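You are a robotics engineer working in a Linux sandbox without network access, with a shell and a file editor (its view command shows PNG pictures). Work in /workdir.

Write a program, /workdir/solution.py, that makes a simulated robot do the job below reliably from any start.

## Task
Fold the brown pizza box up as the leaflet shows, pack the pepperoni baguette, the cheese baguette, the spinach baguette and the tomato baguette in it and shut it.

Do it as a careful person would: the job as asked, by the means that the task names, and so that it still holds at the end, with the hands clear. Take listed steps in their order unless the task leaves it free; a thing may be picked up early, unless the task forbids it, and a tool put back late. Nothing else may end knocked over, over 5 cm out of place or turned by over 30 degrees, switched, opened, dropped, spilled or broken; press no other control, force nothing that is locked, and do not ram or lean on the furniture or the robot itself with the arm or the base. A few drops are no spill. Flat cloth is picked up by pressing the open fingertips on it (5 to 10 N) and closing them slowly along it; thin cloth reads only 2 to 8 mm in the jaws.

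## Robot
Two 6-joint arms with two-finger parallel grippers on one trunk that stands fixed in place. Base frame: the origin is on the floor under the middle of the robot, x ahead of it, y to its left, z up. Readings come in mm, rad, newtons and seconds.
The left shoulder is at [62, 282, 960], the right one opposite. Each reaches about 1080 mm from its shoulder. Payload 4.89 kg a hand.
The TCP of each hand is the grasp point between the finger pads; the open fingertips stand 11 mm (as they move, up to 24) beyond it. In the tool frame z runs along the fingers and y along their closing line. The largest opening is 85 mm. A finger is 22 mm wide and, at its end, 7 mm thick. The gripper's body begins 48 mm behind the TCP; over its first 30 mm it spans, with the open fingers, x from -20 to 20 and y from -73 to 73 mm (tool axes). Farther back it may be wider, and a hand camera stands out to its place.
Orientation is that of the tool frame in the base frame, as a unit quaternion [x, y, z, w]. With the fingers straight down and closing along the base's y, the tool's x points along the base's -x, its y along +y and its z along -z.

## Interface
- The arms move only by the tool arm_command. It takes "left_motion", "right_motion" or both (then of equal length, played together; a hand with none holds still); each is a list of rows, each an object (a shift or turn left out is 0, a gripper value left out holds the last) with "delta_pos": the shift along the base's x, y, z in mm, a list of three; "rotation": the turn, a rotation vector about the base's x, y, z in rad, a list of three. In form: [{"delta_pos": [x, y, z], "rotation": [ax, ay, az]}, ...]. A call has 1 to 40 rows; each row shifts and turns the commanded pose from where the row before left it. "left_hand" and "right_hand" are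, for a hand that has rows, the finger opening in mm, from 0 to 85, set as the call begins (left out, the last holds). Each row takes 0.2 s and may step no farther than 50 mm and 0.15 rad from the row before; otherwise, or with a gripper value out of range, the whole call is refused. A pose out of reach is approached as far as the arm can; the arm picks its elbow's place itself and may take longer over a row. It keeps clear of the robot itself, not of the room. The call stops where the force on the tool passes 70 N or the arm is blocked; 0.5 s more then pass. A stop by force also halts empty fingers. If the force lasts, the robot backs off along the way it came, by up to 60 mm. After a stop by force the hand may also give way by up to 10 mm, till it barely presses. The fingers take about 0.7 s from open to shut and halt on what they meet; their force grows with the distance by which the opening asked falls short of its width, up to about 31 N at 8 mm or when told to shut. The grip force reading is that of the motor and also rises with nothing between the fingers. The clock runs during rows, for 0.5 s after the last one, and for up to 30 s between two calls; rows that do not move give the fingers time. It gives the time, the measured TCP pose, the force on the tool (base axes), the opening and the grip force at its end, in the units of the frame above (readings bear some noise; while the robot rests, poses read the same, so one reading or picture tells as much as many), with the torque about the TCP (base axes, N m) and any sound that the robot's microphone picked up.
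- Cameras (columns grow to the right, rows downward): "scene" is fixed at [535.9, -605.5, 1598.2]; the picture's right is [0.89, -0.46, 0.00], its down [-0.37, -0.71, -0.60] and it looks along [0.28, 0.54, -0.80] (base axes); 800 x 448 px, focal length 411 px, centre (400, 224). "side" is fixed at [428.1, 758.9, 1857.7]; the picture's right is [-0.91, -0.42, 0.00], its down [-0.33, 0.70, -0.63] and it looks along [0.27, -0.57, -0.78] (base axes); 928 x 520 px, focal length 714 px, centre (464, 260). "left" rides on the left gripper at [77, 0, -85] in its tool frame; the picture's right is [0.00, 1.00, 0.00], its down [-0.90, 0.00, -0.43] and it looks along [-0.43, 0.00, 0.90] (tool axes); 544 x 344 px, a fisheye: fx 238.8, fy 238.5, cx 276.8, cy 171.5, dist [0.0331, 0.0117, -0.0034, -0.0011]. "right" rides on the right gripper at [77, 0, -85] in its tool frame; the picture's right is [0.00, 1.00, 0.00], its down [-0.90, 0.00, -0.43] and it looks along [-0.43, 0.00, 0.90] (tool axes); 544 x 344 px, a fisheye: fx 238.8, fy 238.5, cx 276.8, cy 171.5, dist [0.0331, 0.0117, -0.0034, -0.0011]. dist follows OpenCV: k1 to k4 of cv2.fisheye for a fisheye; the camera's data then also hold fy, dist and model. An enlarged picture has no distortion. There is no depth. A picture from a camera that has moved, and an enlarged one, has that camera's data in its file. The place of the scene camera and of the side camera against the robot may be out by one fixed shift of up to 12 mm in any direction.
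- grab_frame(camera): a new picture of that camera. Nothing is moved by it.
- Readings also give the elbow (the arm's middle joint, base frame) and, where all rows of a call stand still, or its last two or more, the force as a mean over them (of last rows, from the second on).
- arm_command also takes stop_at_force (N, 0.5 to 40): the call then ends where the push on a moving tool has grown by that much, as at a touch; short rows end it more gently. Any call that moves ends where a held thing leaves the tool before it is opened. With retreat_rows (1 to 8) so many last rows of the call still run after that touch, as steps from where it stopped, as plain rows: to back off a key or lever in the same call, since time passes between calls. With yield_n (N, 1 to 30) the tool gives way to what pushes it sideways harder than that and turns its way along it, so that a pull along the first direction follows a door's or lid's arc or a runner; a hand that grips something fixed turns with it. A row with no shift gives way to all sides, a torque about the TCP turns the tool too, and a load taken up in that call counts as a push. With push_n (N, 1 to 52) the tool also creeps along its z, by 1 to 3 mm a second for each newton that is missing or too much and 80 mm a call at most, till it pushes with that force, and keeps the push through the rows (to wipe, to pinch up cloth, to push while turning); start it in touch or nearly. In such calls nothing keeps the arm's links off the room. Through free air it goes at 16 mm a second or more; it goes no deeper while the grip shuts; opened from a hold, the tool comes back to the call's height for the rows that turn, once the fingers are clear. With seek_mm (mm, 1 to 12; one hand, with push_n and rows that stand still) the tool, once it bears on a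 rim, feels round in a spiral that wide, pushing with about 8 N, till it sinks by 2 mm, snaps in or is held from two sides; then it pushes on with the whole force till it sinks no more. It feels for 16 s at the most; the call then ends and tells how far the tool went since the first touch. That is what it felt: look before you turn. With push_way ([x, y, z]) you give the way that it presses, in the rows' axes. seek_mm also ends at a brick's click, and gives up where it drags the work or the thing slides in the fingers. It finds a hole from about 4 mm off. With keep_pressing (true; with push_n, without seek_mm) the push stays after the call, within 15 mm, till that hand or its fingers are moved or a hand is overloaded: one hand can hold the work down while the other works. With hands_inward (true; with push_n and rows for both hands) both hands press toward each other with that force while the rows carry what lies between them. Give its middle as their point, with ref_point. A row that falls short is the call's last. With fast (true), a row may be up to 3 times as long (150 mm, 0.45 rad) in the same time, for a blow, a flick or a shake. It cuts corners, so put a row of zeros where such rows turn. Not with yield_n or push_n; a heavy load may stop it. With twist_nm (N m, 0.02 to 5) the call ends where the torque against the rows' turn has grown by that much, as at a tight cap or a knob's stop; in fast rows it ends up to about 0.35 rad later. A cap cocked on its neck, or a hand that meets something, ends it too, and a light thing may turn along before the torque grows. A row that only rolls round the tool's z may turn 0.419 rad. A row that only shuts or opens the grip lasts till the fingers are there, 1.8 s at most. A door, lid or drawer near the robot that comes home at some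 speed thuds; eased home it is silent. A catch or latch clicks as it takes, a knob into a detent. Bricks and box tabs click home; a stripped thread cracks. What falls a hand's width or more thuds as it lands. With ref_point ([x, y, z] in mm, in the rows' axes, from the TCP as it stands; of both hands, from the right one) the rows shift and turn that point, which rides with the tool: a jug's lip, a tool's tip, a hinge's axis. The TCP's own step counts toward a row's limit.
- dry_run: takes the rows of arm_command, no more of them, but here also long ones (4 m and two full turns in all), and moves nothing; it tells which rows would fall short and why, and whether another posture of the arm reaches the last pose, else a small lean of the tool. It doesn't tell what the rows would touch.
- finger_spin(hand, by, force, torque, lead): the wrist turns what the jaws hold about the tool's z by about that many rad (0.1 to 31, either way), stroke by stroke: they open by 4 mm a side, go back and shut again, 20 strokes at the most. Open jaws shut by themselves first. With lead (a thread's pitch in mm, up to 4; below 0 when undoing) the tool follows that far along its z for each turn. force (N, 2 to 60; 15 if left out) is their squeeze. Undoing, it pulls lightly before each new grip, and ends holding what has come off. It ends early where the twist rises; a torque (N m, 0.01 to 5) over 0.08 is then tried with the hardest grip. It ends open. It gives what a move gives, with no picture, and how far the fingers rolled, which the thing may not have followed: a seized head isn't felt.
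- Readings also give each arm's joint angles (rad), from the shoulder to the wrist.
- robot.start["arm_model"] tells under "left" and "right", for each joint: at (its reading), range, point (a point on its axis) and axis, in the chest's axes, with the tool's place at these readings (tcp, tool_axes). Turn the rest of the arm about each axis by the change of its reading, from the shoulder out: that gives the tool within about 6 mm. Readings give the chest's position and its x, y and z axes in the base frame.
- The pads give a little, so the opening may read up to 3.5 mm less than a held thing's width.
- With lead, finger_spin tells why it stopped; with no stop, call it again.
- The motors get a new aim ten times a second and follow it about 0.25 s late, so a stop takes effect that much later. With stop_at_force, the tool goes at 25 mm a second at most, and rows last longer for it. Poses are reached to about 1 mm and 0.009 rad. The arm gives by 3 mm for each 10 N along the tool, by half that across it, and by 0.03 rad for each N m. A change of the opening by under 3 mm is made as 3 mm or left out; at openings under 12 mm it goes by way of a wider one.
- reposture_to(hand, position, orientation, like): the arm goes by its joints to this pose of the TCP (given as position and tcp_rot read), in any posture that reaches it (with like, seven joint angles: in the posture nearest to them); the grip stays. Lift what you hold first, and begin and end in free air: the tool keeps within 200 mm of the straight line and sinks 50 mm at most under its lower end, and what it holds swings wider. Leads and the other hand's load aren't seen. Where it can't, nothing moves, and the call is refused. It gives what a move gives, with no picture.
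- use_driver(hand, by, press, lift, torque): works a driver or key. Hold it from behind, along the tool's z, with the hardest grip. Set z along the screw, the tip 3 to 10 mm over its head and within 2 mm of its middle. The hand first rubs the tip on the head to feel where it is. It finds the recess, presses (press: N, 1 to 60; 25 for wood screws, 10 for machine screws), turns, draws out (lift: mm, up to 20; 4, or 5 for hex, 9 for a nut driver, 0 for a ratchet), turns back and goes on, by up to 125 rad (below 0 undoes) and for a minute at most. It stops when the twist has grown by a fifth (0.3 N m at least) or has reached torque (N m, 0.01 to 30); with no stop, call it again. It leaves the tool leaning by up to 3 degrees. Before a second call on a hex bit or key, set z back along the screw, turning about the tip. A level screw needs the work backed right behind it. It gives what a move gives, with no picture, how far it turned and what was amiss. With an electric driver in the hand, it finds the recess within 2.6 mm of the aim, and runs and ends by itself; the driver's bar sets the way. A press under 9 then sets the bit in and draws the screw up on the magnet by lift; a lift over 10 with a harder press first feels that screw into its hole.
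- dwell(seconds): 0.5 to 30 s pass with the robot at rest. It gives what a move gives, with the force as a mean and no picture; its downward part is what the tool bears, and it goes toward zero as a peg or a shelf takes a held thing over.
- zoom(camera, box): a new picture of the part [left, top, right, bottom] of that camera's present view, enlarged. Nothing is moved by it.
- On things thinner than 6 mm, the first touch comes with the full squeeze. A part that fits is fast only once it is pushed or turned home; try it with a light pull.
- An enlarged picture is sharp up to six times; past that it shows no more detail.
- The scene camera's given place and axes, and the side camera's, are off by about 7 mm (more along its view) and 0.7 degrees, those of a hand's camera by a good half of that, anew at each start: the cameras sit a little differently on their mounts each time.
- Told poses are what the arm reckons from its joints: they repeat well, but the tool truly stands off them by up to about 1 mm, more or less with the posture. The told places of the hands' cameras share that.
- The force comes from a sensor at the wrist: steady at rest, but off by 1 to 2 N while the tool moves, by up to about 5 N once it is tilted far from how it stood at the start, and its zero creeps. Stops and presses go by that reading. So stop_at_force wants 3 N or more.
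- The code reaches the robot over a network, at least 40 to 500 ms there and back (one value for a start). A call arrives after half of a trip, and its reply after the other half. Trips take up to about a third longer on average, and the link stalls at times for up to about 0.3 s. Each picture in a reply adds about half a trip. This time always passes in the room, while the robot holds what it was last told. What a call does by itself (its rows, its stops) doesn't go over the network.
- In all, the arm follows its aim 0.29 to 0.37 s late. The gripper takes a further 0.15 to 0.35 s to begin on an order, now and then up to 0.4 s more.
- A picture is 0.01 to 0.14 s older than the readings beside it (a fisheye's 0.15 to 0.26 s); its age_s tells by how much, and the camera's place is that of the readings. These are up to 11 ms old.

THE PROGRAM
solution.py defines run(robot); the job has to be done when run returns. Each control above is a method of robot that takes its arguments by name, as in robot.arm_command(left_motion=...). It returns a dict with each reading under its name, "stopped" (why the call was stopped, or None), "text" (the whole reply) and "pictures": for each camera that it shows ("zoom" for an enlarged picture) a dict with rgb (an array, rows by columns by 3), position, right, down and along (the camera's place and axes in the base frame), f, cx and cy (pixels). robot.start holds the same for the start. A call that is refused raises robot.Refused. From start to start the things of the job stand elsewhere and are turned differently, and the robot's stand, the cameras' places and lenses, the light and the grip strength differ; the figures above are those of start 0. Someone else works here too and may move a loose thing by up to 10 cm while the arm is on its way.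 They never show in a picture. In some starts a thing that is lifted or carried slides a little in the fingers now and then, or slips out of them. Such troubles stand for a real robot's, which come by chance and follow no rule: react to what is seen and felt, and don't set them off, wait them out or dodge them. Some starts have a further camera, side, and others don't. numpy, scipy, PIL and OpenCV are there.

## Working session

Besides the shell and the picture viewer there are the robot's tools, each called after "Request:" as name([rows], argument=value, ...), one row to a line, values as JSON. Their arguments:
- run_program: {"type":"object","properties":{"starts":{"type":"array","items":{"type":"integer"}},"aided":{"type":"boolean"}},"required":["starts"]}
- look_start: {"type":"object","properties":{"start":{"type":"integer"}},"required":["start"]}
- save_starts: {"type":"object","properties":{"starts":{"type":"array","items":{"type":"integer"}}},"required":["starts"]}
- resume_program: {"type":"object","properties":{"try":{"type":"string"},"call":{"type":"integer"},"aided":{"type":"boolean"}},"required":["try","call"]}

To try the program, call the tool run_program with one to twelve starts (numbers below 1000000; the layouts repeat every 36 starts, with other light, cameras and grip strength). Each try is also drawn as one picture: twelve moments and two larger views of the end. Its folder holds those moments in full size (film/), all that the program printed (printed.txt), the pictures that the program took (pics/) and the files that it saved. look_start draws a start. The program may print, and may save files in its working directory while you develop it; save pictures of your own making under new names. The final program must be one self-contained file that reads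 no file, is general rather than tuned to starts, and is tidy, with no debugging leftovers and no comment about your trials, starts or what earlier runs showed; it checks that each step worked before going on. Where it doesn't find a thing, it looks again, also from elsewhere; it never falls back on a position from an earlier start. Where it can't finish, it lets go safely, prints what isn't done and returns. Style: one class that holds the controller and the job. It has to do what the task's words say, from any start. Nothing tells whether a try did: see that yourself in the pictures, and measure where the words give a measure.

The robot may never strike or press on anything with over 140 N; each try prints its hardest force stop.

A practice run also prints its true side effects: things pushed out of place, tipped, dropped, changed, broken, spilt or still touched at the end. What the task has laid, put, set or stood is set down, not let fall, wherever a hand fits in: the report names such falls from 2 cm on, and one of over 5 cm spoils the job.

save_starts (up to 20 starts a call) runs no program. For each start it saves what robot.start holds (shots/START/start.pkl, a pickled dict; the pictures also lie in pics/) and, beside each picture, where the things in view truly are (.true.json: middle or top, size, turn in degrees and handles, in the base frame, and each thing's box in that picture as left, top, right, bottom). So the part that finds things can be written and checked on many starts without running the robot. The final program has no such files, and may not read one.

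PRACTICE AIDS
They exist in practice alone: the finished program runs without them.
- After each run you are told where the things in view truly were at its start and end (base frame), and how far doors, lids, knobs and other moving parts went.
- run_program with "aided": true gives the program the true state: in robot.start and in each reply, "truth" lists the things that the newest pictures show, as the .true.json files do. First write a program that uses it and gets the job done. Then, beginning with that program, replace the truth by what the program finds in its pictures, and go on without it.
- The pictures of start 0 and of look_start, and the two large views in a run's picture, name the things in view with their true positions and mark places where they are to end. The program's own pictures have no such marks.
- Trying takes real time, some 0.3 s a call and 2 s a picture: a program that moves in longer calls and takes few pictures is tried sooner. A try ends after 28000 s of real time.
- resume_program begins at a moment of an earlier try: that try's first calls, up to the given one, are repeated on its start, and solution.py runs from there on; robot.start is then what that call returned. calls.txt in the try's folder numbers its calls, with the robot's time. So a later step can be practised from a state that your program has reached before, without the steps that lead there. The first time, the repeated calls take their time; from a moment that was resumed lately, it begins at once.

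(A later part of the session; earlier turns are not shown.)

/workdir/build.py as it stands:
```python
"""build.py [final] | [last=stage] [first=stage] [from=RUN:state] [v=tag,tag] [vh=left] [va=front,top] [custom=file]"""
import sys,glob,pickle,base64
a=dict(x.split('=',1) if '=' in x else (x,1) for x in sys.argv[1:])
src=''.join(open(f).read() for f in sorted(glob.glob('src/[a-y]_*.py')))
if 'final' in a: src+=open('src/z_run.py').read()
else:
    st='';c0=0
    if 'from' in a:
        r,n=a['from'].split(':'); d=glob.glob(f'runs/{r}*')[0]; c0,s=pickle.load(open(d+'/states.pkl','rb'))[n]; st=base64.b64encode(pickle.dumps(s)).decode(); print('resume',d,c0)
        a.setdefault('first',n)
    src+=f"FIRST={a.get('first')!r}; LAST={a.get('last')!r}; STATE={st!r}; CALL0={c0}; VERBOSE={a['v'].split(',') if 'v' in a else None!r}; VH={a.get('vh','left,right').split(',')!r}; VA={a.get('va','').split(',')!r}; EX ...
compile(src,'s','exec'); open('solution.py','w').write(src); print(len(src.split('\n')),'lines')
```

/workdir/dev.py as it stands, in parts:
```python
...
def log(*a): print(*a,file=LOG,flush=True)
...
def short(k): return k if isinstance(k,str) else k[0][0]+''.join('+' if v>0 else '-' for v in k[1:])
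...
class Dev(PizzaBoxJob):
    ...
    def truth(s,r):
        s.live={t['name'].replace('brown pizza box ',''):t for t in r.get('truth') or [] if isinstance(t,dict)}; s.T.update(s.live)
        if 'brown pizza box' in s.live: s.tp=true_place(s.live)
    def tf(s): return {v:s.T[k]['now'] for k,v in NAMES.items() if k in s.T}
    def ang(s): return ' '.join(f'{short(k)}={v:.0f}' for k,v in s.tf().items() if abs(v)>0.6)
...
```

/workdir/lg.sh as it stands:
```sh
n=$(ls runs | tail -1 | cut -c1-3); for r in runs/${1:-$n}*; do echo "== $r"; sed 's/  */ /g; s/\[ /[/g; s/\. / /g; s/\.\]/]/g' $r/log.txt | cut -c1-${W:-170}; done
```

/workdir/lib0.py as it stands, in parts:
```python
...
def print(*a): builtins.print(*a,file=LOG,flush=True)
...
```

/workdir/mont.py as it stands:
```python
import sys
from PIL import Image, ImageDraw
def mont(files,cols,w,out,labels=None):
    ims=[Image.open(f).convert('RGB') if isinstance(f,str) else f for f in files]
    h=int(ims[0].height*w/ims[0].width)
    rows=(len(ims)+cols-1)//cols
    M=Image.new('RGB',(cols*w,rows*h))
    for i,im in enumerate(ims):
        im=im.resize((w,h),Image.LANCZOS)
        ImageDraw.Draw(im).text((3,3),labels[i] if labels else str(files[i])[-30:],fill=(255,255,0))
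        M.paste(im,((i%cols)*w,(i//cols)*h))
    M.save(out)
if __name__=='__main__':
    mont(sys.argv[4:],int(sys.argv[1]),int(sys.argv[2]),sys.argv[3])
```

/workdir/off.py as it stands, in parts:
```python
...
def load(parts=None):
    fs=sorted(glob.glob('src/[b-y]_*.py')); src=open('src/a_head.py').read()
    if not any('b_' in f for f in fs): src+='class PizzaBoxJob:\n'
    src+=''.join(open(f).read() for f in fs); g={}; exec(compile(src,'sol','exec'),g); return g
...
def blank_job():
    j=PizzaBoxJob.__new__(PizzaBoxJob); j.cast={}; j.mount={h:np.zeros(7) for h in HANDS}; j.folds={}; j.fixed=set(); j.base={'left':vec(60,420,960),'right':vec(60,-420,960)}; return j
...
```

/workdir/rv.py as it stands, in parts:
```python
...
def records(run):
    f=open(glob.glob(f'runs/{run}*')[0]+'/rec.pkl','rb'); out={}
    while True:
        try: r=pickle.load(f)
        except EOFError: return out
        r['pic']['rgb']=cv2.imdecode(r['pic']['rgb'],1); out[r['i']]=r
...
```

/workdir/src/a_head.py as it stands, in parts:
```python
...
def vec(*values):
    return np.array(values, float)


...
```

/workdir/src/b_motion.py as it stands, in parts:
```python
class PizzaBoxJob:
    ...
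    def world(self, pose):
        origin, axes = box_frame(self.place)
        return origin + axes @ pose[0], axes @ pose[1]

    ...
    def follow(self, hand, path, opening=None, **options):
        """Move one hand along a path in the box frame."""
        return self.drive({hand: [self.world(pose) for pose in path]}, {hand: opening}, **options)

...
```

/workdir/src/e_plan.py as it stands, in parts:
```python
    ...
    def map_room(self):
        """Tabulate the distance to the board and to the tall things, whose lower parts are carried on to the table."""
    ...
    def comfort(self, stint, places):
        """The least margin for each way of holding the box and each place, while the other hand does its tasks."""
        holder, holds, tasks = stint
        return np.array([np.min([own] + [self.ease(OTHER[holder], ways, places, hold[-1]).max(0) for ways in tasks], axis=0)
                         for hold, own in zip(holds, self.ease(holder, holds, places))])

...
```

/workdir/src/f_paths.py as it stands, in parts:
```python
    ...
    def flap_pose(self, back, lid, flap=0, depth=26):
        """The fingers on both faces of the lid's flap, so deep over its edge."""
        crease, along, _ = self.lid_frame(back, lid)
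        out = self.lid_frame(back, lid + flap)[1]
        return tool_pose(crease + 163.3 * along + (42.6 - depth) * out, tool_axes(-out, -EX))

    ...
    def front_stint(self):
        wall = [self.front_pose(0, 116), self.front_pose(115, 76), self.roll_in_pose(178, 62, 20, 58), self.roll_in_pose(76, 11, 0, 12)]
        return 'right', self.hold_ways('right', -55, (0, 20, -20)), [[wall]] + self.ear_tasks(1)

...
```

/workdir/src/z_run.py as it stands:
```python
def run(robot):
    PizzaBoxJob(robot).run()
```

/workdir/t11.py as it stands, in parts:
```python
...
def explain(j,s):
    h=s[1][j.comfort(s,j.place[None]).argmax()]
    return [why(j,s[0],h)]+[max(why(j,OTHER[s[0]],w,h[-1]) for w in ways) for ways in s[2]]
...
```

```bash
cd /workdir && W=220 sh lg.sh 062; ls runs | tail -5; sed -n '188,200p' runs/062_start34/calls.txt | cut -c1-400; ls runs/062_start34; cat rv.py t11.py off.py ed.py
```

```text
== runs/062_start27
0 survey done t=16 [815.4 -233.1 11.3] err [-2.6 1.3 -1.5] 
12 calibrate_hands done t=54 [817.4 -234.5 12.5] err [-0.6 -0.1 -0.3] 
 31 fold_side-1 ok edge[3.8 0 -0 ] pre=4.6 v17:88/87 
 plan [820.5 -234.7 13 ]->[745.5 -259.7 13 ] v=110 m=35 [] 0.4s
 66 fold_side1 ok edge[0.4 0 -0 ] pre=5.2 v22:88/86 
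26 fold_sides done t=209 [744.6 -261.3 12.7] err [-0.4 -0.7 -0.1] s-=87 s+=86 e-+=-13 e++=-9 e--=-13 e+-=-9
 81 fold_earri1-1 ok v24:80/78 
 90 fold_earri-1-1 FAIL v26:55/80 s-=84 s+=84 e-+=-13 e++=-9 e--=80 e+-=78
 99 fold_earri-1-1 ok v28:80/81 
 plan [743.2 -262.2 12.8]->[718.2 -262.2 33.8] v=89 m=27 [] 0.4s
 plan [717.4 -264.7 33.1]->[717.4 -264.7 40.1] v=86 m=25 [] 0.8s
 plan [714.1 -267.7 40.3]->[714.1 -267.7 40.3] v=82 m=21 [] 0.3s
 136 fold_ear left (row 20: the arm would meet the other arm; short by 31.0 mm and 0.0 rad) m [10, 10]
 fold_earle-11 BLOCKED the left hand fell short of its aim 
 147 fold_ear left (row 19: the arm would meet the other arm; short by 3.0 mm and 0.0 rad) m [8, 8]
 fold_earle-11 BLOCKED the left hand fell short of its aim 
 149 stopped in row 1 (right hand): the force on the tool passed its limit at 70 N (the reading
 plan [720.4 -265.4 40.6]->[720.4 -265.4 40.6] v=88 m=22 [] 0.3s
 157 fold_ear left (row 19: the arm would meet the other arm; short by 4.0 mm and 0.0 rad) m [7, 7]
 fold_earle-11 BLOCKED the left hand fell short of its aim 
end 163 s-=87 s+=79 e-+=-13 e++=-9 e--=81 e+-=63
== runs/062_start34
0 survey done t=13 [811.3 -250.3 -0.8] err [5.1 1 0.3] 
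12 calibrate_hands done t=48 [806 -251.7 -1.5] err [-0.2 -0.5 -0.5] 
 31 fold_side-1 ok edge[3.3 0 0.5] pre=4.0 v17:87/86 
 plan [810 -251.7 -0.8]->[735 -251.7 -0.8] v=152 m=35 [] 1.4s
 66 fold_side1 ok edge[-0.4 0 0.6] pre=4.5 v22:88/86 
26 fold_sides done t=192 [733.6 -251.4 -1.2] err [0 0.8 -0.7] s-=86 s+=86 e-+=-12 e++=-12 e--=-12 e+-=-12
 81 fold_earri1-1 ok v24:80/79 
 90 fold_earri-1-1 ok v26:80/80 
 plan [733.4 -253 -1 ]->[708.4 -228 13 ] v=125 m=34 [] 0.7s
 loc v29 set_up sh=1.00 mv=5 err=[-1.3 3.7 -0.6]
 loc v30 fold_ear sh=1.00 mv=7 err=[-3.9 -2 -0.8]
 117 fold_earle-11 ok v31:80/81 
 126 fold_earle11 ok v33:80/77 
81 fold_ears done t=333 [706 -229.5 11.8] err [-3 -0.3 -0.8] s-=83 s+=84 e-+=81 e++=77 e--=80 e+-=78
 135 raise_front ok edge[0 -0.6 0.9] pre=4.5 v35:42/44,48/43 
 174 heard: click, click
 150 lock_front ok 
135 fold_front done t=420 [709.1 -231.4 12.1] err [-1.9 -0.6 -0.6] s-=89 s+=90 e-+=90 e++=90 e--=80 e+-=78 front=90 top=80 inner=99
 196 stopped in row 12 (left hand): the force on the tool passed its limit at 70 N (the reading
 raise_lid BLOCKED stopped in row 12 (left hand): the force on the tool passed its limit at 70 N (the readings are from after the stop); the commanded edge[0 -0.7 0.6] pre=3.7
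end 209 s-=88 s+=88 e-+=90 e++=90 e--=80 e+-=78 front=90 top=78 inner=101 back=14 lid=13
059_start34
060_start34
061_start34
062_start27
062_start34
188 448.2 s arm_command
189 450.2 s arm_command
190 454.9 s arm_command
191 456.5 s arm_command
192 459.0 s arm_command
193 460.4 s arm_command
194 462.7 s arm_command
195 464.9 s arm_command
196 467.7 s arm_command
197 471.6 s arm_command
198 474.4 s arm_command
199 475.9 s arm_command
200 479.1 s arm_command
calls.txt
film
film.png
log.txt
pics
printed.txt
rec.pkl
solution.py
states.pkl
"""rv.py run cols width v1 v2 ... : views with believed (red) and true (green) outlines"""
from off import *
import cv2
def records(run):
    f=open(glob.glob(f'runs/{run}*')[0]+'/rec.pkl','rb'); out={}
    while True:
        try: r=pickle.load(f)
        except EOFError: return out
        r['pic']['rgb']=cv2.imdecode(r['pic']['rgb'],1); out[r['i']]=r
def job_of(r):
    j=blank_job(); j.mount=dict(r['mount']); j.cast=dict(r['cast']); j.place=r['place']; j.folds=dict(r['folds']); v=j.develop(r['hand'],r['pic']); j.hide_hand(v,r['pose'],r['o'],r.get('load',())); return j,v
def draw(im,j,v,place,folds,col):
    cam=j.camera(v); o,B=box_frame(place); _,p,_=j.silhouette(folds,(cam['position']-o)@B)
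    for q in project(cam,o+p@B.T): cv2.circle(im,(int(q[0]),int(q[1])),1,col,-1)
if __name__=='__main__':
    R=records(sys.argv[1]); cols,w=int(sys.argv[2]),int(sys.argv[3]); tiles=[]
    for a in sys.argv[4:]:
        r=R[int(a.rstrip('c'))]; j,v=job_of(r); im=r['pic']['rgb'][:,:,::-1].copy()
        if a.endswith('c'): im=cv2.cvtColor((np.nan_to_num(np.clip(v['card'],0,1),nan=0.3)*255).astype(np.uint8),cv2.COLOR_GRAY2BGR)
        cv2.drawContours(im,cv2.findContours(v['hidden'].astype(np.uint8),1,2)[0],-1,(255,255,0),1)
        if r['place'] is not None: draw(im,j,v,r['place'],r['folds'],(0,0,255))
        if r['tp'] is not None: draw(im,j,v,r['tp'],r['tf'],(0,255,0))
        cv2.putText(im,f"v{a} {r['tag']}",(4,18),0,0.6,(0,255,255),2); tiles.append(cv2.resize(im,(w,w*344//544),interpolation=cv2.INTER_AREA))
    while len(tiles)%cols: tiles.append(tiles[0]*0)
    cv2.imwrite('v/a.png',np.vstack([np.hstack(tiles[i:i+cols]) for i in range(0,len(tiles),cols)]))
from off import *
import pickle,time
def why(j,hand,way,beside=None):
    out=[]
    for k,pose in enumerate(way):
        p,r=j.placed(pose,j.place[None]); b=j.balls(hand,p,r)[0]; st=np.linalg.norm(b[8]-j.base[hand])
        d={'far':817-st,'near':min(st-180,np.linalg.norm((b[6]-j.base[hand])[:2])-295),'roll':3*(172-abs(j.roll(hand,p,r)[0]))}
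        room=j.room[j.cells(b)]-RADII; d[f'room{room.argmin()}']=room.min()
        if beside is not None:
            o=j.balls(OTHER[hand],*j.placed(beside,j.place[None]))[0]; g=np.linalg.norm(b[:,None]-o,axis=2)-RADII-RADII[:,None]; g[6:,6:]-=34; g[:6,:6]=99; d['arm%d/%d'%np.unravel_index(g.argmin(),g.shape)]=g.min()
        n=min(d,key=d.get); out.append((round(d[n]),n,k))
    return min(out)
def explain(j,s):
    h=s[1][j.comfort(s,j.place[None]).argmax()]
    return [why(j,s[0],h)]+[max(why(j,OTHER[s[0]],w,h[-1]) for w in ways) for ways in s[2]]
if __name__=='__main__':
  j=blank_job()
  for run in sys.argv[1:]:
    st=pickle.load(open(glob.glob(f'runs/{run}')[0]+'/states.pkl','rb'))
    for k,v in st['fold_sides'][1].items(): setattr(j,k,v)
    j.map_room(); print(run,j.place.round(),explain(j,j.side_stint(-1)))
    for name,s,f in (('side',j.side_stint(1),{('side',-1):87}),('front',j.front_stint(),{('side',1):87,('ear',1,-1):80,('ear',-1,-1):80}),('back',j.back_stint(),LOCKED),('w-',j.wing_stint(-1),{'back':42,'lid':15}),('w+',j.wing_stint(1),{}),('flap',j.flap_stint(),{}),('shut',j.shut_stint(),{})):
        j.folds.update(f); j.place=j.choose_place(s,'left' if 'inner' in j.folds else 'right'); print(name,j.place.round(),[e for e in explain(j,s) if e[0]<30])
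import pickle,glob,time,sys,numpy as np,os
np.set_printoptions(precision=2,suppress=True,linewidth=200)
def load(parts=None):
    fs=sorted(glob.glob('src/[b-y]_*.py')); src=open('src/a_head.py').read()
    if not any('b_' in f for f in fs): src+='class PizzaBoxJob:\n'
    src+=''.join(open(f).read() for f in fs); g={}; exec(compile(src,'sol','exec'),g); return g
G=load(); globals().update({k:v for k,v in G.items() if not k.startswith('__')})
def blank_job():
    j=PizzaBoxJob.__new__(PizzaBoxJob); j.cast={}; j.mount={h:np.zeros(7) for h in HANDS}; j.folds={}; j.fixed=set(); j.base={'left':vec(60,420,960),'right':vec(60,-420,960)}; return j
def true_place(T):
    L={'right side':(-119,0),'left side':(119,0),'back wall':(0,-86.5),'front wall':(0,86.5)}; P=[(0,0)];Q=[T['brown pizza box']['centre'][:2]]
    for k,v in L.items():
        if k in T: P.append(v); Q.append(T[k]['pivot'][:2])
    if 'lid' in T and abs(T.get('back wall',{'now':9})['now'])<2: P.append((0,-139.7)); Q.append(T['lid']['pivot'][:2])
    if len(P)<3: return np.array([*Q[0],(T['brown pizza box']['yaw'])%360-180])
    P=np.array(P,float);Q=np.array(Q,float); p=P-P.mean(0); q=Q-Q.mean(0)
    a=np.arctan2((p[:,0]*q[:,1]-p[:,1]*q[:,0]).sum(),(p*q).sum()); B=np.array([[np.cos(a),-np.sin(a)],[np.sin(a),np.cos(a)]])
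    return np.array([*(Q.mean(0)-B@P.mean(0)),np.degrees(a)])
def sub(f,a,b,n=1):
    f=f if '.' in f else __import__('glob').glob(f'/workdir/src/{f}_*.py')[0]
    s=open(f).read(); assert a in s,(f,a[:60]); open(f,'w').write(s.replace(a,b) if n==0 else s.replace(a,b,n))
def cut(f,a,b,new):
    f=f if '.' in f else __import__('glob').glob(f'/workdir/src/{f}_*.py')[0]
    s=open(f).read(); i=s.index(a); k=s.index(b,i) if b else len(s); open(f,'w').write(s[:i]+new+s[k:])
```

```bash
cd /workdir && python build.py from=062_start34:fold_back last=fold_back v=raise_lid,set_up vh=left,right va=back,lid
```

```text
resume runs/062_start34 176
1436 lines
```

View /workdir/runs/062_start34/film.png

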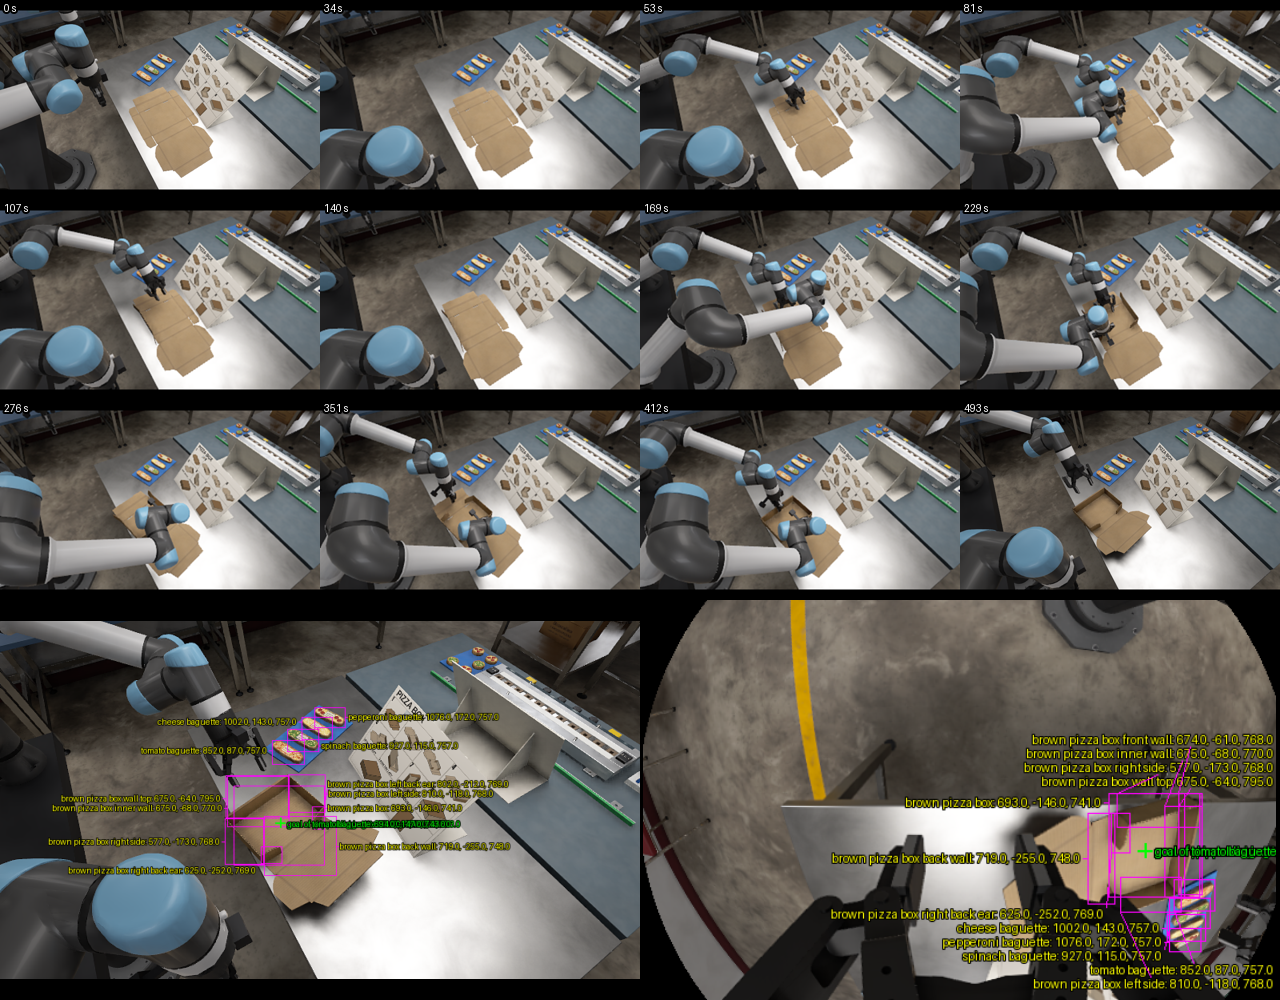

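Request:
resume_program(try="062_start34", call=176, aided=true)

```text
start 34: the program ran to its end; ended at 490 s after 29 calls; force stops 0; side effects: snack box is still touched; picture: runs/063_start34/film.png
truly, at the start (base frame, mm): brown pizza box middle [806.0, -251.0, 741.0], turned 179.0 degrees; pepperoni baguette middle [1076.0, 172.0, 757.0], turned 113.0 degrees; brown pizza box inside top [806.0, -253.0, 743.0], turned 179.0 degrees; cheese baguette middle [1002.0, 143.0, 757.0], turned 108.0 degrees; spinach baguette middle [927.0, 115.0, 757.0], turned 112.0 degrees; tomato baguette middle [852.0, 87.0, 757.0], turned 110.0 degrees; brown pizza box right side middle [661.0, -249.0, 741.0], turned to 0.0 degrees (shut 90.0, open 0.0); brown pizza box right front ear middle [663.0, -136.0, 741.0], turned to -0.0 degrees (shut 90.0, open 0.0); brown pizza box right back ear middle [659.0, -361.0, 741.0], turned to 0.0 degrees (shut 90.0, open 0.0); brown pizza box front wall middle [808.0, -138.0, 741.0], turned to -0.0 degrees (shut 90.0, open 0.0); brown pizza box wall top middle [809.0, -108.0, 741.0], turned to -0.0 degrees (shut 90.0, open 0.0); brown pizza box right lid wing middle [667.0, -474.0, 741.0], turned to 0.0 degrees (shut 90.0, open 0.0)
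truly, at the end (base frame, mm): brown pizza box middle [712.0, -232.0, 741.0], turned -167.0 degrees; pepperoni baguette middle [1076.0, 172.0, 757.0], turned 113.0 degrees; brown pizza box inside top [713.0, -233.0, 743.0], turned -167.0 degrees; cheese baguette middle [1002.0, 143.0, 757.0], turned 108.0 degrees; spinach baguette middle [927.0, 115.0, 757.0], turned 112.0 degrees; tomato baguette middle [852.0, 87.0, 757.0], turned 110.0 degrees; brown pizza box inner wall middle [695.0, -154.0, 770.0], turned to 100.9 degrees (shut 90.0, open 0.0); brown pizza box front wall middle [693.0, -147.0, 768.0], turned to 89.6 degrees (shut 90.0, open 0.0); brown pizza box wall top middle [694.0, -150.0, 795.0], turned to 78.1 degrees (shut 90.0, open 0.0); brown pizza box left front ear middle [782.0, -130.0, 769.0], turned to 89.9 degrees (shut 90.0, open 0.0); brown pizza box right front ear middle [606.0, -171.0, 769.0], turned to 89.9 degrees (shut 90.0, open 0.0); brown pizza box left side middle [829.0, -205.0, 768.0], turned to 88.5 degrees (shut 90.0, open 0.0); brown pizza box right side middle [596.0, -259.0, 768.0], turned to 88.5 degrees (shut 90.0, open 0.0); brown pizza box back wall middle [736.0, -336.0, 759.0], turned to 41.5 degrees (shut 90.0, open 0.0); brown pizza box left back ear middle [820.0, -295.0, 769.0], turned to 84.9 degrees (shut 90.0, open 0.0); brown pizza box lid flap middle [764.0, -457.0, 930.0], turned to -0.5 degrees (shut 90.0, open 0.0)
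truly, parts that move: brown pizza box right side turns from 90 (shut) to 0 (open) degrees: 0 at the start, 0 to 145.8 on the way, 88.5 at the end; brown pizza box right front ear turns from 90 (shut) to 0 (open) degrees: -0 at the start, -26.7 to 137.9 on the way, 89.9 at the end; brown pizza box right back ear turns from 90 (shut) to 0 (open) degrees: 0 at the start, -26.6 to 136.6 on the way, 84.9 at the end; brown pizza box front wall turns from 90 (shut) to 0 (open) degrees: -0 at the start, -0 to 90.4 on the way, 89.6 at the end; brown pizza box wall top turns from 90 (shut) to 0 (open) degrees: -0 at the start, -0 to 98.5 on the way, 78.1 at the end; brown pizza box right lid wing turns from 90 (shut) to 0 (open) degrees: 0 at the start, 0 to 0 on the way, 0 at the end; brown pizza box inner wall turns from 90 (shut) to 0 (open) degrees: -0 at the start, -1.5 to 109.9 on the way, 100.9 at the end; brown pizza box back wall turns from 90 (shut) to 0 (open) degrees: -0 at the start, -0 to 90.5 on the way, 41.5 at the end
The box is folded, packed and shut.
```

```bash
cd /workdir && W=220 sh lg.sh 063
```

```text
== runs/063_start34
  1 l [0.9 78.7 126 ] F[0.2 -0.6 0.7] o30.5 r [-1.2 -48.5 72.8] F[-1.3 -0.8 0.9] o49.2 back=-0 
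  2 l [0.8 78.8 126.1] F[0.4 -0.6 1 ] o30.5 r [0.3 -50.9 113.3] F[-0.5 0.6 1.4] o49.2 back=-0 
  3 l [0.7 78.8 126.2] F[0.8 -0.3 0.3] o30.5 r [-318.9 -247.9 319.7] F[0.2 -0.4 -0.4] o49.2 back=-0 
  4 l [-0.1 10.5 110.4] F[-0.3 0.5 -0.3] o50.5 r [-318.8 -247.9 319.7] F[0.2 -0.6 -0.4] o49.2 back=-0 
  6 l [-0.1 10.2 19.9] F[-0.3 -0.4 0.1] o50.5 r [-323.1 -247.4 319.7] F[0.6 -0.9 0.1] o49.2 back=-0 
  7 l [-0.1 10.1 9.9] F[-0.6 -0.2 1.5] o50.5 r [-323.1 -247.4 319.7] F[0.2 -0.9 0.1] o49.2 back=0 
  8 l [0.7 10.1 9.4] F[-4.6 3.3 38.5] o53.2 r [-323.9 -247.1 320.3] F[0.2 -0.8 0.1] o49.2 back=0 
  9 l [0.7 10.1 9.3] F[-4.9 3.9 40 ] o53.2 r [-0 -310.3 132.4] F[-1.5 -0.9 0.1] o85.2 back=0 
  11 l [1.5 9.8 9.3] F[-5.1 3.6 40 ] o53.2 r [-0.5 -309.8 10 ] F[-2 -0.6 1 ] o85.2 back=0 lid=-0 
  12 l [1.6 9.8 9.3] F[-4.7 3.5 39.8] o53.2 r [-0.1 -310.1 3.1] F[-1.7 -0.4 1.8] o85.2 back=0 lid=-0 
  13 l [1.6 9.8 9.3] F[-4.8 3.9 40.2] o53.2 r [-0.4 -303.9 3.7] F[-0.9 -11.1 -0.1] o85.5 back=0 lid=0 
  14 l [1.7 9.8 9.3] F[-5 3.5 39.8] o53.2 r [-0.4 -269.1 124.2] F[-1.2 -7.2 2.7] o85.5 back=8 lid=24 
  15 l [1.7 9.9 9.3] F[-4.8 3.2 39.3] o53.2 r [-1 -321.7 122.7] F[-1.3 -0.1 0.3] o85.2 back=-0 lid=24 
  16 l [1.7 9.8 9.3] F[-4.9 3.3 39.8] o53.2 r [0.1 -327.1 23.1] F[-0.2 -0.3 1.8] o60.5 back=-0 lid=5 
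  17 l [1.8 9.8 9.3] F[-5 3.3 40.1] o53.2 r [-0.7 -307.8 23.7] F[0.1 -1.3 1.5] o60.5 back=0 lid=6 
  18 l [1.8 9.8 9.3] F[-4.6 3.3 40.1] o53.2 r [-0.8 -282.7 114 ] F[0.5 -0.5 0.7] o60.5 back=10 lid=18 
  19 l [1.8 9.8 9.3] F[-4.7 3.3 39.7] o53.2 r [-0.7 -284.9 117 ] F[0.4 -0.5 2.5] o2.8 back=13 lid=22 
  20 l [2.5 9 9.2] F[-2.9 3.2 37.6] o53.2 r [-2.2 -15.3 220.6] F[-9.2 -5.1 -8.8] o3.2 back=90 lid=23 
  21 l [2.5 9 9.2] F[-3.2 3.3 38.1] o53.2 r [-1.9 -15.4 220.7] F[-8.4 -4.7 -9.3] o3.2 back=90 lid=23 
  22 l [2.2 8.5 9.1] F[-4.4 1 37.8] o52.8 r [0.2 -187.2 212.5] F[1.4 1.5 -3.8] o3.2 back=55 lid=12 
  23 l [2.1 8.6 9.2] F[-3.6 0.9 39.5] o53.2 r [-0.4 -189.8 221.2] F[-0.6 -1.4 1.3] o70.0 back=46 lid=14 
  24 l [2.2 8.6 9.2] F[-3.7 1.1 38.6] o53.2 r [-0.9 -211.9 270.3] F[-1.1 -0.3 0.9] o70.0 back=42 lid=14 
  25 l [2.2 8.6 9.2] F[-4 1 39] o53.2 r [-1.1 -212.3 285.3] F[-1 -0.9 0.6] o70.0 back=42 lid=14 
  26 l [2.2 8.5 9.2] F[-3.7 0.6 39.4] o53.2 r [-0.8 -129.4 304 ] F[-1.3 -0.9 0.4] o85.2 back=42 lid=14 
  28 l [2.2 8.5 9.2] F[-3.9 1.4 39.2] o53.2 r [-0.2 -269.6 312.5] F[-1.3 -1.2 1 ] o85.2 back=42 lid=14 
 184 raise_lid ok edge[0 -0.7 0.6] pre=3.7 v4:41/42,15/14 
176 fold_back done t=490 [711.9 -232.1 12.5] err [-0.5 -0.5 -0.4] s-=88 s+=88 e-+=90 e++=90 e--=85 e+-=85 front=90 top=78 inner=101 back=42 lid=14
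end 205 s-=88 s+=88 e-+=90 e++=90 e--=85 e+-=85 front=90 top=78 inner=101 back=42 lid=14
```

```bash
cd /workdir && cat > t14.py <<'E'
from rv import *
R=records(sys.argv[1])
for i,r in R.items():
    if i>=int(sys.argv[2]): print(i,r['call'],r['tag'],r['hand'],r['place'],r['tp'],{k:round(v) for k,v in r['tf'].items() if k in('back','lid')})
E
python t14.py 062_start34 35; cat runs/062_start34/printed.txt | head; sed -n '176,210p' runs/062_start34/calls.txt | tr '\n' ';'; cat c1.py
```

```text
35 150 raise_front left [ 707.29 -230.71   12.09] [ 710.   -230.2    12.65] {'back': 0, 'lid': 0}
36 181 set_up left [ 709.07 -231.41   12.09] [ 711.   -230.8    12.65] {'back': 0, 'lid': 0}
37 186 raise_lid right [ 713.19 -231.03   12.14] [ 711.   -231.     12.67] {'back': 0, 'lid': 0}
38 202 set_up left [ 712.42 -231.25   12.12] [ 693.4 -145.8   13.1] {'back': 14, 'lid': 13}
39 204 set_up left [ 712.42 -231.25   12.12] [ 693.4 -145.8   13.1] {'back': 14, 'lid': 13}
40 206 set_up left [ 712.42 -231.25   12.12] [ 693.4 -145.8   13.1] {'back': 14, 'lid': 13}
Stopped: the box was lost from sight. Not done: the back wall, the lid's wings and flap, packing the baguettes, shutting the box.
176 420.0 s arm_command;177 421.2 s arm_command;178 422.1 s arm_command;179 427.6 s arm_command;180 434.2 s arm_command;181 434.3 s grab_frame;182 435.8 s arm_command;183 437.3 s arm_command;184 439.3 s arm_command;185 443.9 s arm_command;186 444.0 s grab_frame;187 446.4 s arm_command;188 448.2 s arm_command;189 450.2 s arm_command;190 454.9 s arm_command;191 456.5 s arm_command;192 459.0 s arm_command;193 460.4 s arm_command;194 462.7 s arm_command;195 464.9 s arm_command;196 467.7 s arm_command;197 471.6 s arm_command;198 474.4 s arm_command;199 475.9 s arm_command;200 479.1 s arm_command;201 481.0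 s arm_command;202 481.0 s grab_frame;203 483.5 s arm_command;204 483.5 s grab_frame;205 486.1 s arm_command;206 486.2 s grab_frame;207 488.7 s arm_command;208 491.1 s arm_command;209 493.4 s arm_command;j.tag='x'
_n=j.note
def note(r):
    _n(r)
    if j.robot.n>3 and 'lid' not in j.live: 
        j.truth(robot.grab_frame(camera='scene')); log('      scene',' '.join(f'{short(k)}={v:.0f}' for k,v in j.tf().items() if short(k) in VA and [n for n in NAMES if NAMES[n]==k][0] in j.live))
j.note=note
try: j.fold_wing(1)
except Blocked as e: log(e)
```

```bash
cd /workdir && cat > c1.py <<'E'
j.tag='x'; j.place=vec(712.42,-231.25,12.12)
def tr():
    j.truth(robot.grab_frame(camera='scene')); log('   scene',j.tp,j.ang()[-30:])
j.aim['right']=j.world(j.flap_pose(13,22,3))
tr()
try:
  for a in np.split(np.linspace(16, 91, 19),[4,7,10,13,16]):
    j.follow('right', [j.flap_pose(back, 22) for back in a],rest=0); tr()
except Blocked as e: log(e); tr()
E
python build.py from=062_start34:raise_lid v=x vh=left,right va=back,lid custom=c1.py
```

```text
resume runs/062_start34 184
1436 lines
```

Request:
resume_program(try="062_start34", call=195, aided=true)

```text
start 34: the program ran to its end; ended at 469 s after 5 calls; force stops 1, the hardest at 70 N; side effects: snack box is still touched; snack box flap is still touched; picture: runs/064_start34/film.png
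truly, at the start (base frame, mm): brown pizza box middle [806.0, -251.0, 741.0], turned 179.0 degrees; pepperoni baguette middle [1076.0, 172.0, 757.0], turned 113.0 degrees; brown pizza box inside top [806.0, -253.0, 743.0], turned 179.0 degrees; cheese baguette middle [1002.0, 143.0, 757.0], turned 108.0 degrees; spinach baguette middle [927.0, 115.0, 757.0], turned 112.0 degrees; tomato baguette middle [852.0, 87.0, 757.0], turned 110.0 degrees; brown pizza box right side middle [661.0, -249.0, 741.0], turned to 0.0 degrees (shut 90.0, open 0.0); brown pizza box right front ear middle [663.0, -136.0, 741.0], turned to -0.0 degrees (shut 90.0, open 0.0); brown pizza box right back ear middle [659.0, -361.0, 741.0], turned to 0.0 degrees (shut 90.0, open 0.0); brown pizza box front wall middle [808.0, -138.0, 741.0], turned to -0.0 degrees (shut 90.0, open 0.0); brown pizza box wall top middle [809.0, -108.0, 741.0], turned to -0.0 degrees (shut 90.0, open 0.0); brown pizza box right lid wing middle [667.0, -474.0, 741.0], turned to 0.0 degrees (shut 90.0, open 0.0)
truly, at the end (base frame, mm): brown pizza box middle [713.0, -232.0, 742.0], turned -167.0 degrees; pepperoni baguette middle [1076.0, 172.0, 757.0], turned 113.0 degrees; brown pizza box inside top [713.0, -233.0, 743.0], turned -167.0 degrees; cheese baguette middle [1002.0, 143.0, 757.0], turned 108.0 degrees; spinach baguette middle [927.0, 115.0, 757.0], turned 112.0 degrees; tomato baguette middle [852.0, 87.0, 757.0], turned 110.0 degrees; brown pizza box lid flap middle [760.0, -436.0, 941.0], turned to -0.7 degrees (shut 90.0, open 0.0); brown pizza box inner wall middle [695.0, -154.0, 770.0], turned to 99.8 degrees (shut 90.0, open 0.0); brown pizza box front wall middle [693.0, -147.0,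 768.0], turned to 89.6 degrees (shut 90.0, open 0.0); brown pizza box wall top middle [694.0, -150.0, 795.0], turned to 79.3 degrees (shut 90.0, open 0.0); brown pizza box right front ear middle [606.0, -171.0, 769.0], turned to 89.9 degrees (shut 90.0, open 0.0); brown pizza box left side middle [829.0, -205.0, 769.0], turned to 88.5 degrees (shut 90.0, open 0.0); brown pizza box lid middle [749.0, -392.0, 848.0], turned to 25.7 degrees (shut 90.0, open 0.0); brown pizza box right side middle [596.0, -258.0, 769.0], turned to 88.5 degrees (shut 90.0, open 0.0); brown pizza box back wall middle [737.0, -337.0, 759.0], turned to 38.1 degrees (shut 90.0, open 0.0); brown pizza box left back ear middle [820.0, -295.0, 769.0], turned to 84.2 degrees (shut 90.0, open 0.0)
truly, parts that move: brown pizza box right side turns from 90 (shut) to 0 (open) degrees: 0 at the start, 0 to 89 on the way, 88.5 at the end; brown pizza box right front ear turns from 90 (shut) to 0 (open) degrees: -0 at the start, -0 to 89.9 on the way, 89.9 at the end; brown pizza box right back ear turns from 90 (shut) to 0 (open) degrees: 0 at the start, 0 to 80.1 on the way, 80.1 at the end; brown pizza box front wall turns from 90 (shut) to 0 (open) degrees: -0 at the start, -0 to 89.6 on the way, 89.6 at the end; brown pizza box wall top turns from 90 (shut) to 0 (open) degrees: -0 at the start, -0 to 80.5 on the way, 79.3 at the end; brown pizza box right lid wing turns from 90 (shut) to 0 (open) degrees: 0 at the start, 0 to 0 on the way, 0 at the end; brown pizza box back wall turns from 90 (shut) to 0 (open) degrees: 0 at the start, 0 to 38.7 on the way, 38.1 at the end; brown pizza box left back ear turns from 90 (shut) to 0 (open) degrees: 78.4 at the start, 78.4 to 84.3 on the way, 84.2 at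 the end
```

```bash
cd /workdir && W=220 sh lg.sh
```

```text
== runs/064_start34
 scene [711 -231 12.7] inner=99 back=13 lid=21 flap=3
  1 l [2.6 10.1 9 ] F[-4.3 2.9 39.8] o53.5 r [-0.9 -246.8 163.7] F[-2.3 1.8 -3.3] o3.2 back=22 lid=30 
 scene [711.2 -231.4 12.9] nner=99 back=22 lid=30 flap=-1
 2 stopped in row 3 (left hand): the force on the tool passed its limit at 70 N (the readings
  2 l [3.3 9.8 10 ] F[-2.4 0.8 5.2] o49.2 r [-0.1 -207.7 197.6] F[-0.4 -0.8 -0.2] o3.2 back=39 lid=25 
stopped in row 3 (left hand): the force on the tool passed its limit at 70 N (the readings are from after the stop); the commanded pose is now the measured one
 scene [712.8 -231.6 12.9] op=79 inner=100 back=38 lid=26
end 186 s-=88 s+=88 e-+=90 e+-=84 front=90 top=79 inner=100 back=38 lid=26
```

```bash
cd /workdir && cat > c1.py <<'E'
j.tag='x'; j.place=vec(712.42,-231.25,12.12)
def tr():
    j.truth(robot.grab_frame(camera='scene')); log('   scene',j.tp,j.T['brown pizza box']['centre'][2],' '.join(f'{short(k)}={v:.1f}' for k,v in j.tf().items() if short(k) in 'e--,e+-,s+,s-,back,lid'.split(',')))
j.aim['right']=j.world(j.flap_pose(13,22,3))
try:
  j.follow('right', [j.flap_pose(back, 22) for back in (16,20,24,28)],rest=0); tr()
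  for a in np.arange(30,56,2.):
    j.follow('right', [j.flap_pose(a, 22)],rest=0)
    if a%6==0: tr()
except Blocked as e: log(e); tr()
E
python build.py from=062_start34:raise_lid v=x vh=left,right va=back,lid custom=c1.py
```

```text
resume runs/062_start34 184
1436 lines
```

Request:
resume_program(try="062_start34", call=195, aided=true)

```text
start 34: the program ran to its end; ended at 480 s after 20 calls; force stops 0; side effects: snack box is still touched; snack box flap is still touched; picture: runs/065_start34/film.png
truly, at the start (base frame, mm): brown pizza box middle [806.0, -251.0, 741.0], turned 179.0 degrees; pepperoni baguette middle [1076.0, 172.0, 757.0], turned 113.0 degrees; brown pizza box inside top [806.0, -253.0, 743.0], turned 179.0 degrees; cheese baguette middle [1002.0, 143.0, 757.0], turned 108.0 degrees; spinach baguette middle [927.0, 115.0, 757.0], turned 112.0 degrees; tomato baguette middle [852.0, 87.0, 757.0], turned 110.0 degrees; brown pizza box right side middle [661.0, -249.0, 741.0], turned to 0.0 degrees (shut 90.0, open 0.0); brown pizza box right front ear middle [663.0, -136.0, 741.0], turned to -0.0 degrees (shut 90.0, open 0.0); brown pizza box right back ear middle [659.0, -361.0, 741.0], turned to 0.0 degrees (shut 90.0, open 0.0); brown pizza box front wall middle [808.0, -138.0, 741.0], turned to -0.0 degrees (shut 90.0, open 0.0); brown pizza box wall top middle [809.0, -108.0, 741.0], turned to -0.0 degrees (shut 90.0, open 0.0); brown pizza box right lid wing middle [667.0, -474.0, 741.0], turned to 0.0 degrees (shut 90.0, open 0.0)
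truly, at the end (base frame, mm): brown pizza box middle [712.0, -231.0, 741.0], turned -167.0 degrees; pepperoni baguette middle [1076.0, 172.0, 757.0], turned 113.0 degrees; brown pizza box inside top [712.0, -233.0, 743.0], turned -167.0 degrees; cheese baguette middle [1002.0, 143.0, 757.0], turned 108.0 degrees; spinach baguette middle [927.0, 115.0, 757.0], turned 112.0 degrees; tomato baguette middle [852.0, 87.0, 757.0], turned 110.0 degrees; brown pizza box lid flap middle [748.0, -390.0, 963.0], turned to -0.6 degrees (shut 90.0, open 0.0); brown pizza box inner wall middle [694.0, -154.0, 770.0], turned to 98.7 degrees (shut 90.0, open 0.0); brown pizza box front wall middle [692.0, -147.0, 768.0], turned to 89.6 degrees (shut 90.0, open 0.0); brown pizza box wall top middle [693.0, -150.0, 795.0], turned to 80.4 degrees (shut 90.0, open 0.0); brown pizza box right front ear middle [605.0, -170.0, 769.0], turned to 89.9 degrees (shut 90.0, open 0.0); brown pizza box left side middle [828.0, -204.0, 768.0], turned to 88.6 degrees (shut 90.0, open 0.0); brown pizza box lid middle [743.0, -366.0, 862.0], turned to 24.9 degrees (shut 90.0, open 0.0); brown pizza box back wall middle [735.0, -332.0, 762.0], turned to 51.6 degrees (shut 90.0, open 0.0); brown pizza box right side middle [595.0, -258.0, 768.0], turned to 88.6 degrees (shut 90.0, open 0.0); brown pizza box left back ear middle [819.0, -294.0, 769.0], turned to 86.2 degrees (shut 90.0, open 0.0)
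truly, parts that move: brown pizza box right side turns from 90 (shut) to 0 (open) degrees: 0 at the start, 0 to 88.9 on the way, 88.6 at the end; brown pizza box right front ear turns from 90 (shut) to 0 (open) degrees: -0 at the start, -0 to 89.9 on the way, 89.9 at the end; brown pizza box right back ear turns from 90 (shut) to 0 (open) degrees: 0 at the start, 0 to 0 on the way, 0 at the end; brown pizza box front wall turns from 90 (shut) to 0 (open) degrees: -0 at the start, -0 to 89.6 on the way, 89.6 at the end; brown pizza box wall top turns from 90 (shut) to 0 (open) degrees: -0 at the start, -0 to 80.4 on the way, 80.4 at the end; brown pizza box right lid wing turns from 90 (shut) to 0 (open) degrees: 0 at the start, 0 to 0 on the way, 0 at the end; brown pizza box lid flap turns from 90 (shut) to 0 (open) degrees: 3.3 at the start, -1.3 to 3.3 on the way, -0.6 at the end; brown pizza box inner wall turns from 90 (shut) to 0 (open) degrees: 98.7 at the start, 98.7 to 98.7 on the way, 98.7 at the end
```

```bash
cd /workdir && W=220 sh lg.sh
```

```text
== runs/065_start34
  1 l [2.6 10.2 9 ] F[-4.5 2.3 39.8] o53.5 r [-1 -248 162.8] F[-0.9 1 -3.4] o3.2 back=22 lid=29 
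 scene [711 -231.4 12.8] 741.0 s-=88.7 s+=88.4 e+-=79.5 back=22.3 lid=29.0
  2 l [2.6 10.1 9 ] F[-4.2 2.2 39.7] o53.5 r [-0.8 -243 167.6] F[-1.7 2.1 -4.1] o3.2 back=24 lid=29 
 scene [711.2 -231.4 12.9] 741.0 s-=88.6 s+=88.4 e+-=80.2 back=24.2 lid=28.9
  3 l [2.7 10 9 ] F[-4.5 3 40 ] o53.5 r [-0.7 -236.2 173.6] F[-0.3 1.1 -3.8] o3.2 back=26 lid=29 
  4 l [2.7 10 9 ] F[-4.3 2.7 39.9] o53.5 r [-0.7 -230.7 178.5] F[-2.8 1.2 -3.8] o3.2 back=28 lid=29 
  5 l [2.7 10 9 ] F[-3.7 1.7 39.3] o53.5 r [-0.8 -224.5 184.8] F[-2.7 0.8 -3.4] o3.2 back=33 lid=25 
 scene [711.2 -231.4 12.9] 741.0 s-=88.5 s+=88.5 e+-=83.3 back=33.3 lid=25.3
  6 l [2.7 10 9 ] F[-3.5 1.8 39.9] o53.5 r [-0.9 -218.3 189.5] F[-3 0.1 -2.9] o3.2 back=35 lid=26 
  7 l [2.7 10 9 ] F[-4.1 2.4 39.5] o53.5 r [-1.3 -212.5 193.6] F[-2.4 -1.5 0 ] o3.2 back=37 lid=26 
  8 l [2.7 10 9 ] F[-4.7 2.1 39.6] o53.5 r [-1.1 -205.2 198.4] F[-4.1 -1.2 -1.9] o3.2 back=39 lid=25 
 scene [711.2 -231.4 12.9] 741.0 s-=88.6 s+=88.6 e+-=84.5 back=39.1 lid=25.3
  9 l [2.7 10 9 ] F[-4 2 39.8] o53.5 r [-1.2 -198.4 202 ] F[-4.2 -1.5 0.5] o3.2 back=41 lid=25 
  10 l [2.7 10 9 ] F[-3.9 2 39.5] o53.5 r [-1.3 -190.9 206.1] F[-2.4 -0.7 -0.6] o3.2 back=43 lid=25 
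  11 l [2.8 10 9 ] F[-3.7 1.9 40.1] o53.5 r [-1.3 -183.8 209.7] F[-2.2 -0.3 -0.2] o3.2 back=45 lid=25 
 scene [711.8 -231.2 13.1] 741.0 s-=88.6 s+=88.6 e+-=85.5 back=45.3 lid=25.2
  12 l [2.8 10 9 ] F[-3.4 1.6 39.3] o53.5 r [-1 -176.8 212.9] F[-4.9 -1 -0.9] o3.2 back=47 lid=25 
  13 l [2.8 10 9 ] F[-3.9 1.5 39.5] o53.5 r [-1.2 -169.3 215.8] F[-3.6 -1.5 0 ] o3.2 back=49 lid=25 
  14 l [2.8 9.9 9 ] F[-3.3 1.6 39.7] o53.5 r [-1.5 -161.5 218.8] F[-5.7 -1.5 -1.9] o3.2 back=52 lid=25 
 scene [711.8 -231.2 13.1] 741.0 s-=88.6 s+=88.6 e+-=86.2 back=51.5 lid=25.0
end 198 s-=89 s+=89 e-+=90 e+-=86 front=90 top=80 inner=99 back=52 lid=25
```

```bash
cd /workdir && cat > t15.py <<'E'
from t11 import *
j=blank_job()
st=pickle.load(open(glob.glob(f'runs/062_start27')[0]+'/states.pkl','rb'))
print(list(st))
for k,v in st['fold_earle-11'][1].items(): setattr(j,k,v)
j.map_room(); print(j.place,j.edge,j.board[:,:2])
s=j.front_stint()
for p in (j.place,vec(743,-262,12.8),vec(718,-262,20),vec(718,-237,13),vec(693,-262,13)):
    j.place=p; print(p,j.comfort(s,p[None]).ravel(),explain(j,s))
E
python t15.py; grep -n "row 19\|row 20" -r runs/062_start27/log.txt | head -3; python mont.py 3 420 v/a.png runs/062_start27/film/*0[789]*.png runs/062_start27/film/*1[01]*.png; ls runs/062_start27/film
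```

```text
['survey', 'end', 'calibrate_hands', 'fold_sides', 'fold_side-1', 'fold_side1', 'fold_ears', 'fold_earri1-1', 'fold_earri-1-1', "fold_earri-1-1'", 'fold_earle-11', "fold_earle-11'"]
[ 715.41 -263.8    39.81] (array([0.71, 0.71, 0.  ]), np.float64(233.7441751906061)) [[558. -34.]
 [722. -34.]
 [722. 270.]
 [558. 270.]]
[ 715.41 -263.8    39.81] [13.31 26.78 -0.33] [(154, 'far', 0), (28, 'far', 1), (46, 'room0', 2), (28, 'arm6/14', 1)]
[ 743.  -262.    12.8] [1.18 1.18 1.18] [(181, 'far', 0), (1, 'far', 1), (18, 'far', 1), (82, 'room4', 2)]
[ 718. -262.   20.] [19.23 19.23 19.23] [(178, 'far', 0), (19, 'room0', 0), (45, 'far', 1), (75, 'room4', 2)]
[ 718. -237.   13.] [-7.86 -7.86 -7.86] [(206, 'far', 0), (-8, 'room0', 0), (22, 'room2', 0), (72, 'room4', 2)]
[ 693. -262.   13.] [9.62 9.62 9.62] [(229, 'far', 0), (10, 'room0', 0), (41, 'room4', 2), (84, 'room4', 2)]
13:    136 fold_ear left  (row 20: the arm would meet the other arm; short by 31.0 mm and 0.0 rad) m [10, 10]
15:    147 fold_ear left  (row 19: the arm would meet the other arm; short by 3.0 mm and 0.0 rad) m [8, 8]
19:    157 fold_ear left  (row 19: the arm would meet the other arm; short by 4.0 mm and 0.0 rad) m [7, 7]
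00_0s.png
01_21s.png
02_50s.png
03_72s.png
04_103s.png
05_127s.png
06_163s.png
07_194s.png
08_249s.png
09_300s.png
10_375s.png
11_434s.png
```

View /workdir/v/a.png

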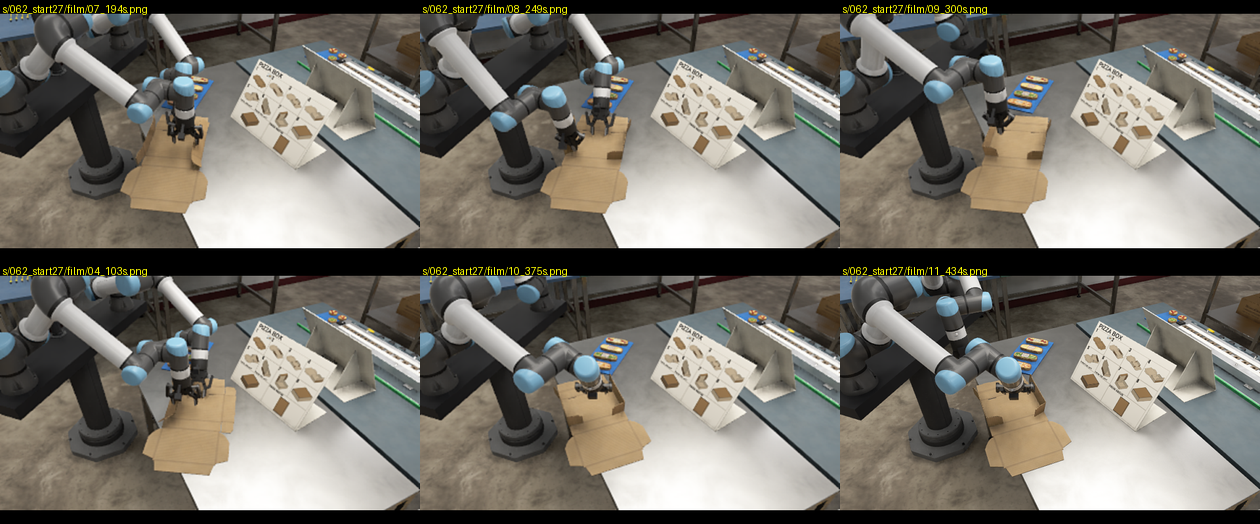

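```bash
cd /workdir && python rv.py 062_start27 3 430 26 26c 28; cat t12.py
```

```text
from rv import *
R=records(sys.argv[1]); out=[]
for i,r in R.items():
    if i<15 or r['tp'] is None: continue
    j,v=job_of(r); 
    if 'inner' in j.folds:
        j.folds.update({('ear',1,-1):82,('ear',-1,-1):82}); j.fixed=set(LOCKED)|{('ear',1,-1),('ear',-1,-1)}
    fo={k:r['tf'].get(k,0)+2 for k in j.folds if k not in j.fixed}; t=time.time()
    p,f,sh=j.fit_box([v],r['tp']+(2,-2,0.5),{**j.folds,**fo}); e=p-r['tp']
    if sh<0.8 or np.abs(e*(1,1,3)).max()>2.5: out.append(f"v{i} {r['tag']} sh={sh:.2f} {e.round(1)} {time.time()-t:.2f}s")
print('\n'.join(out))
```

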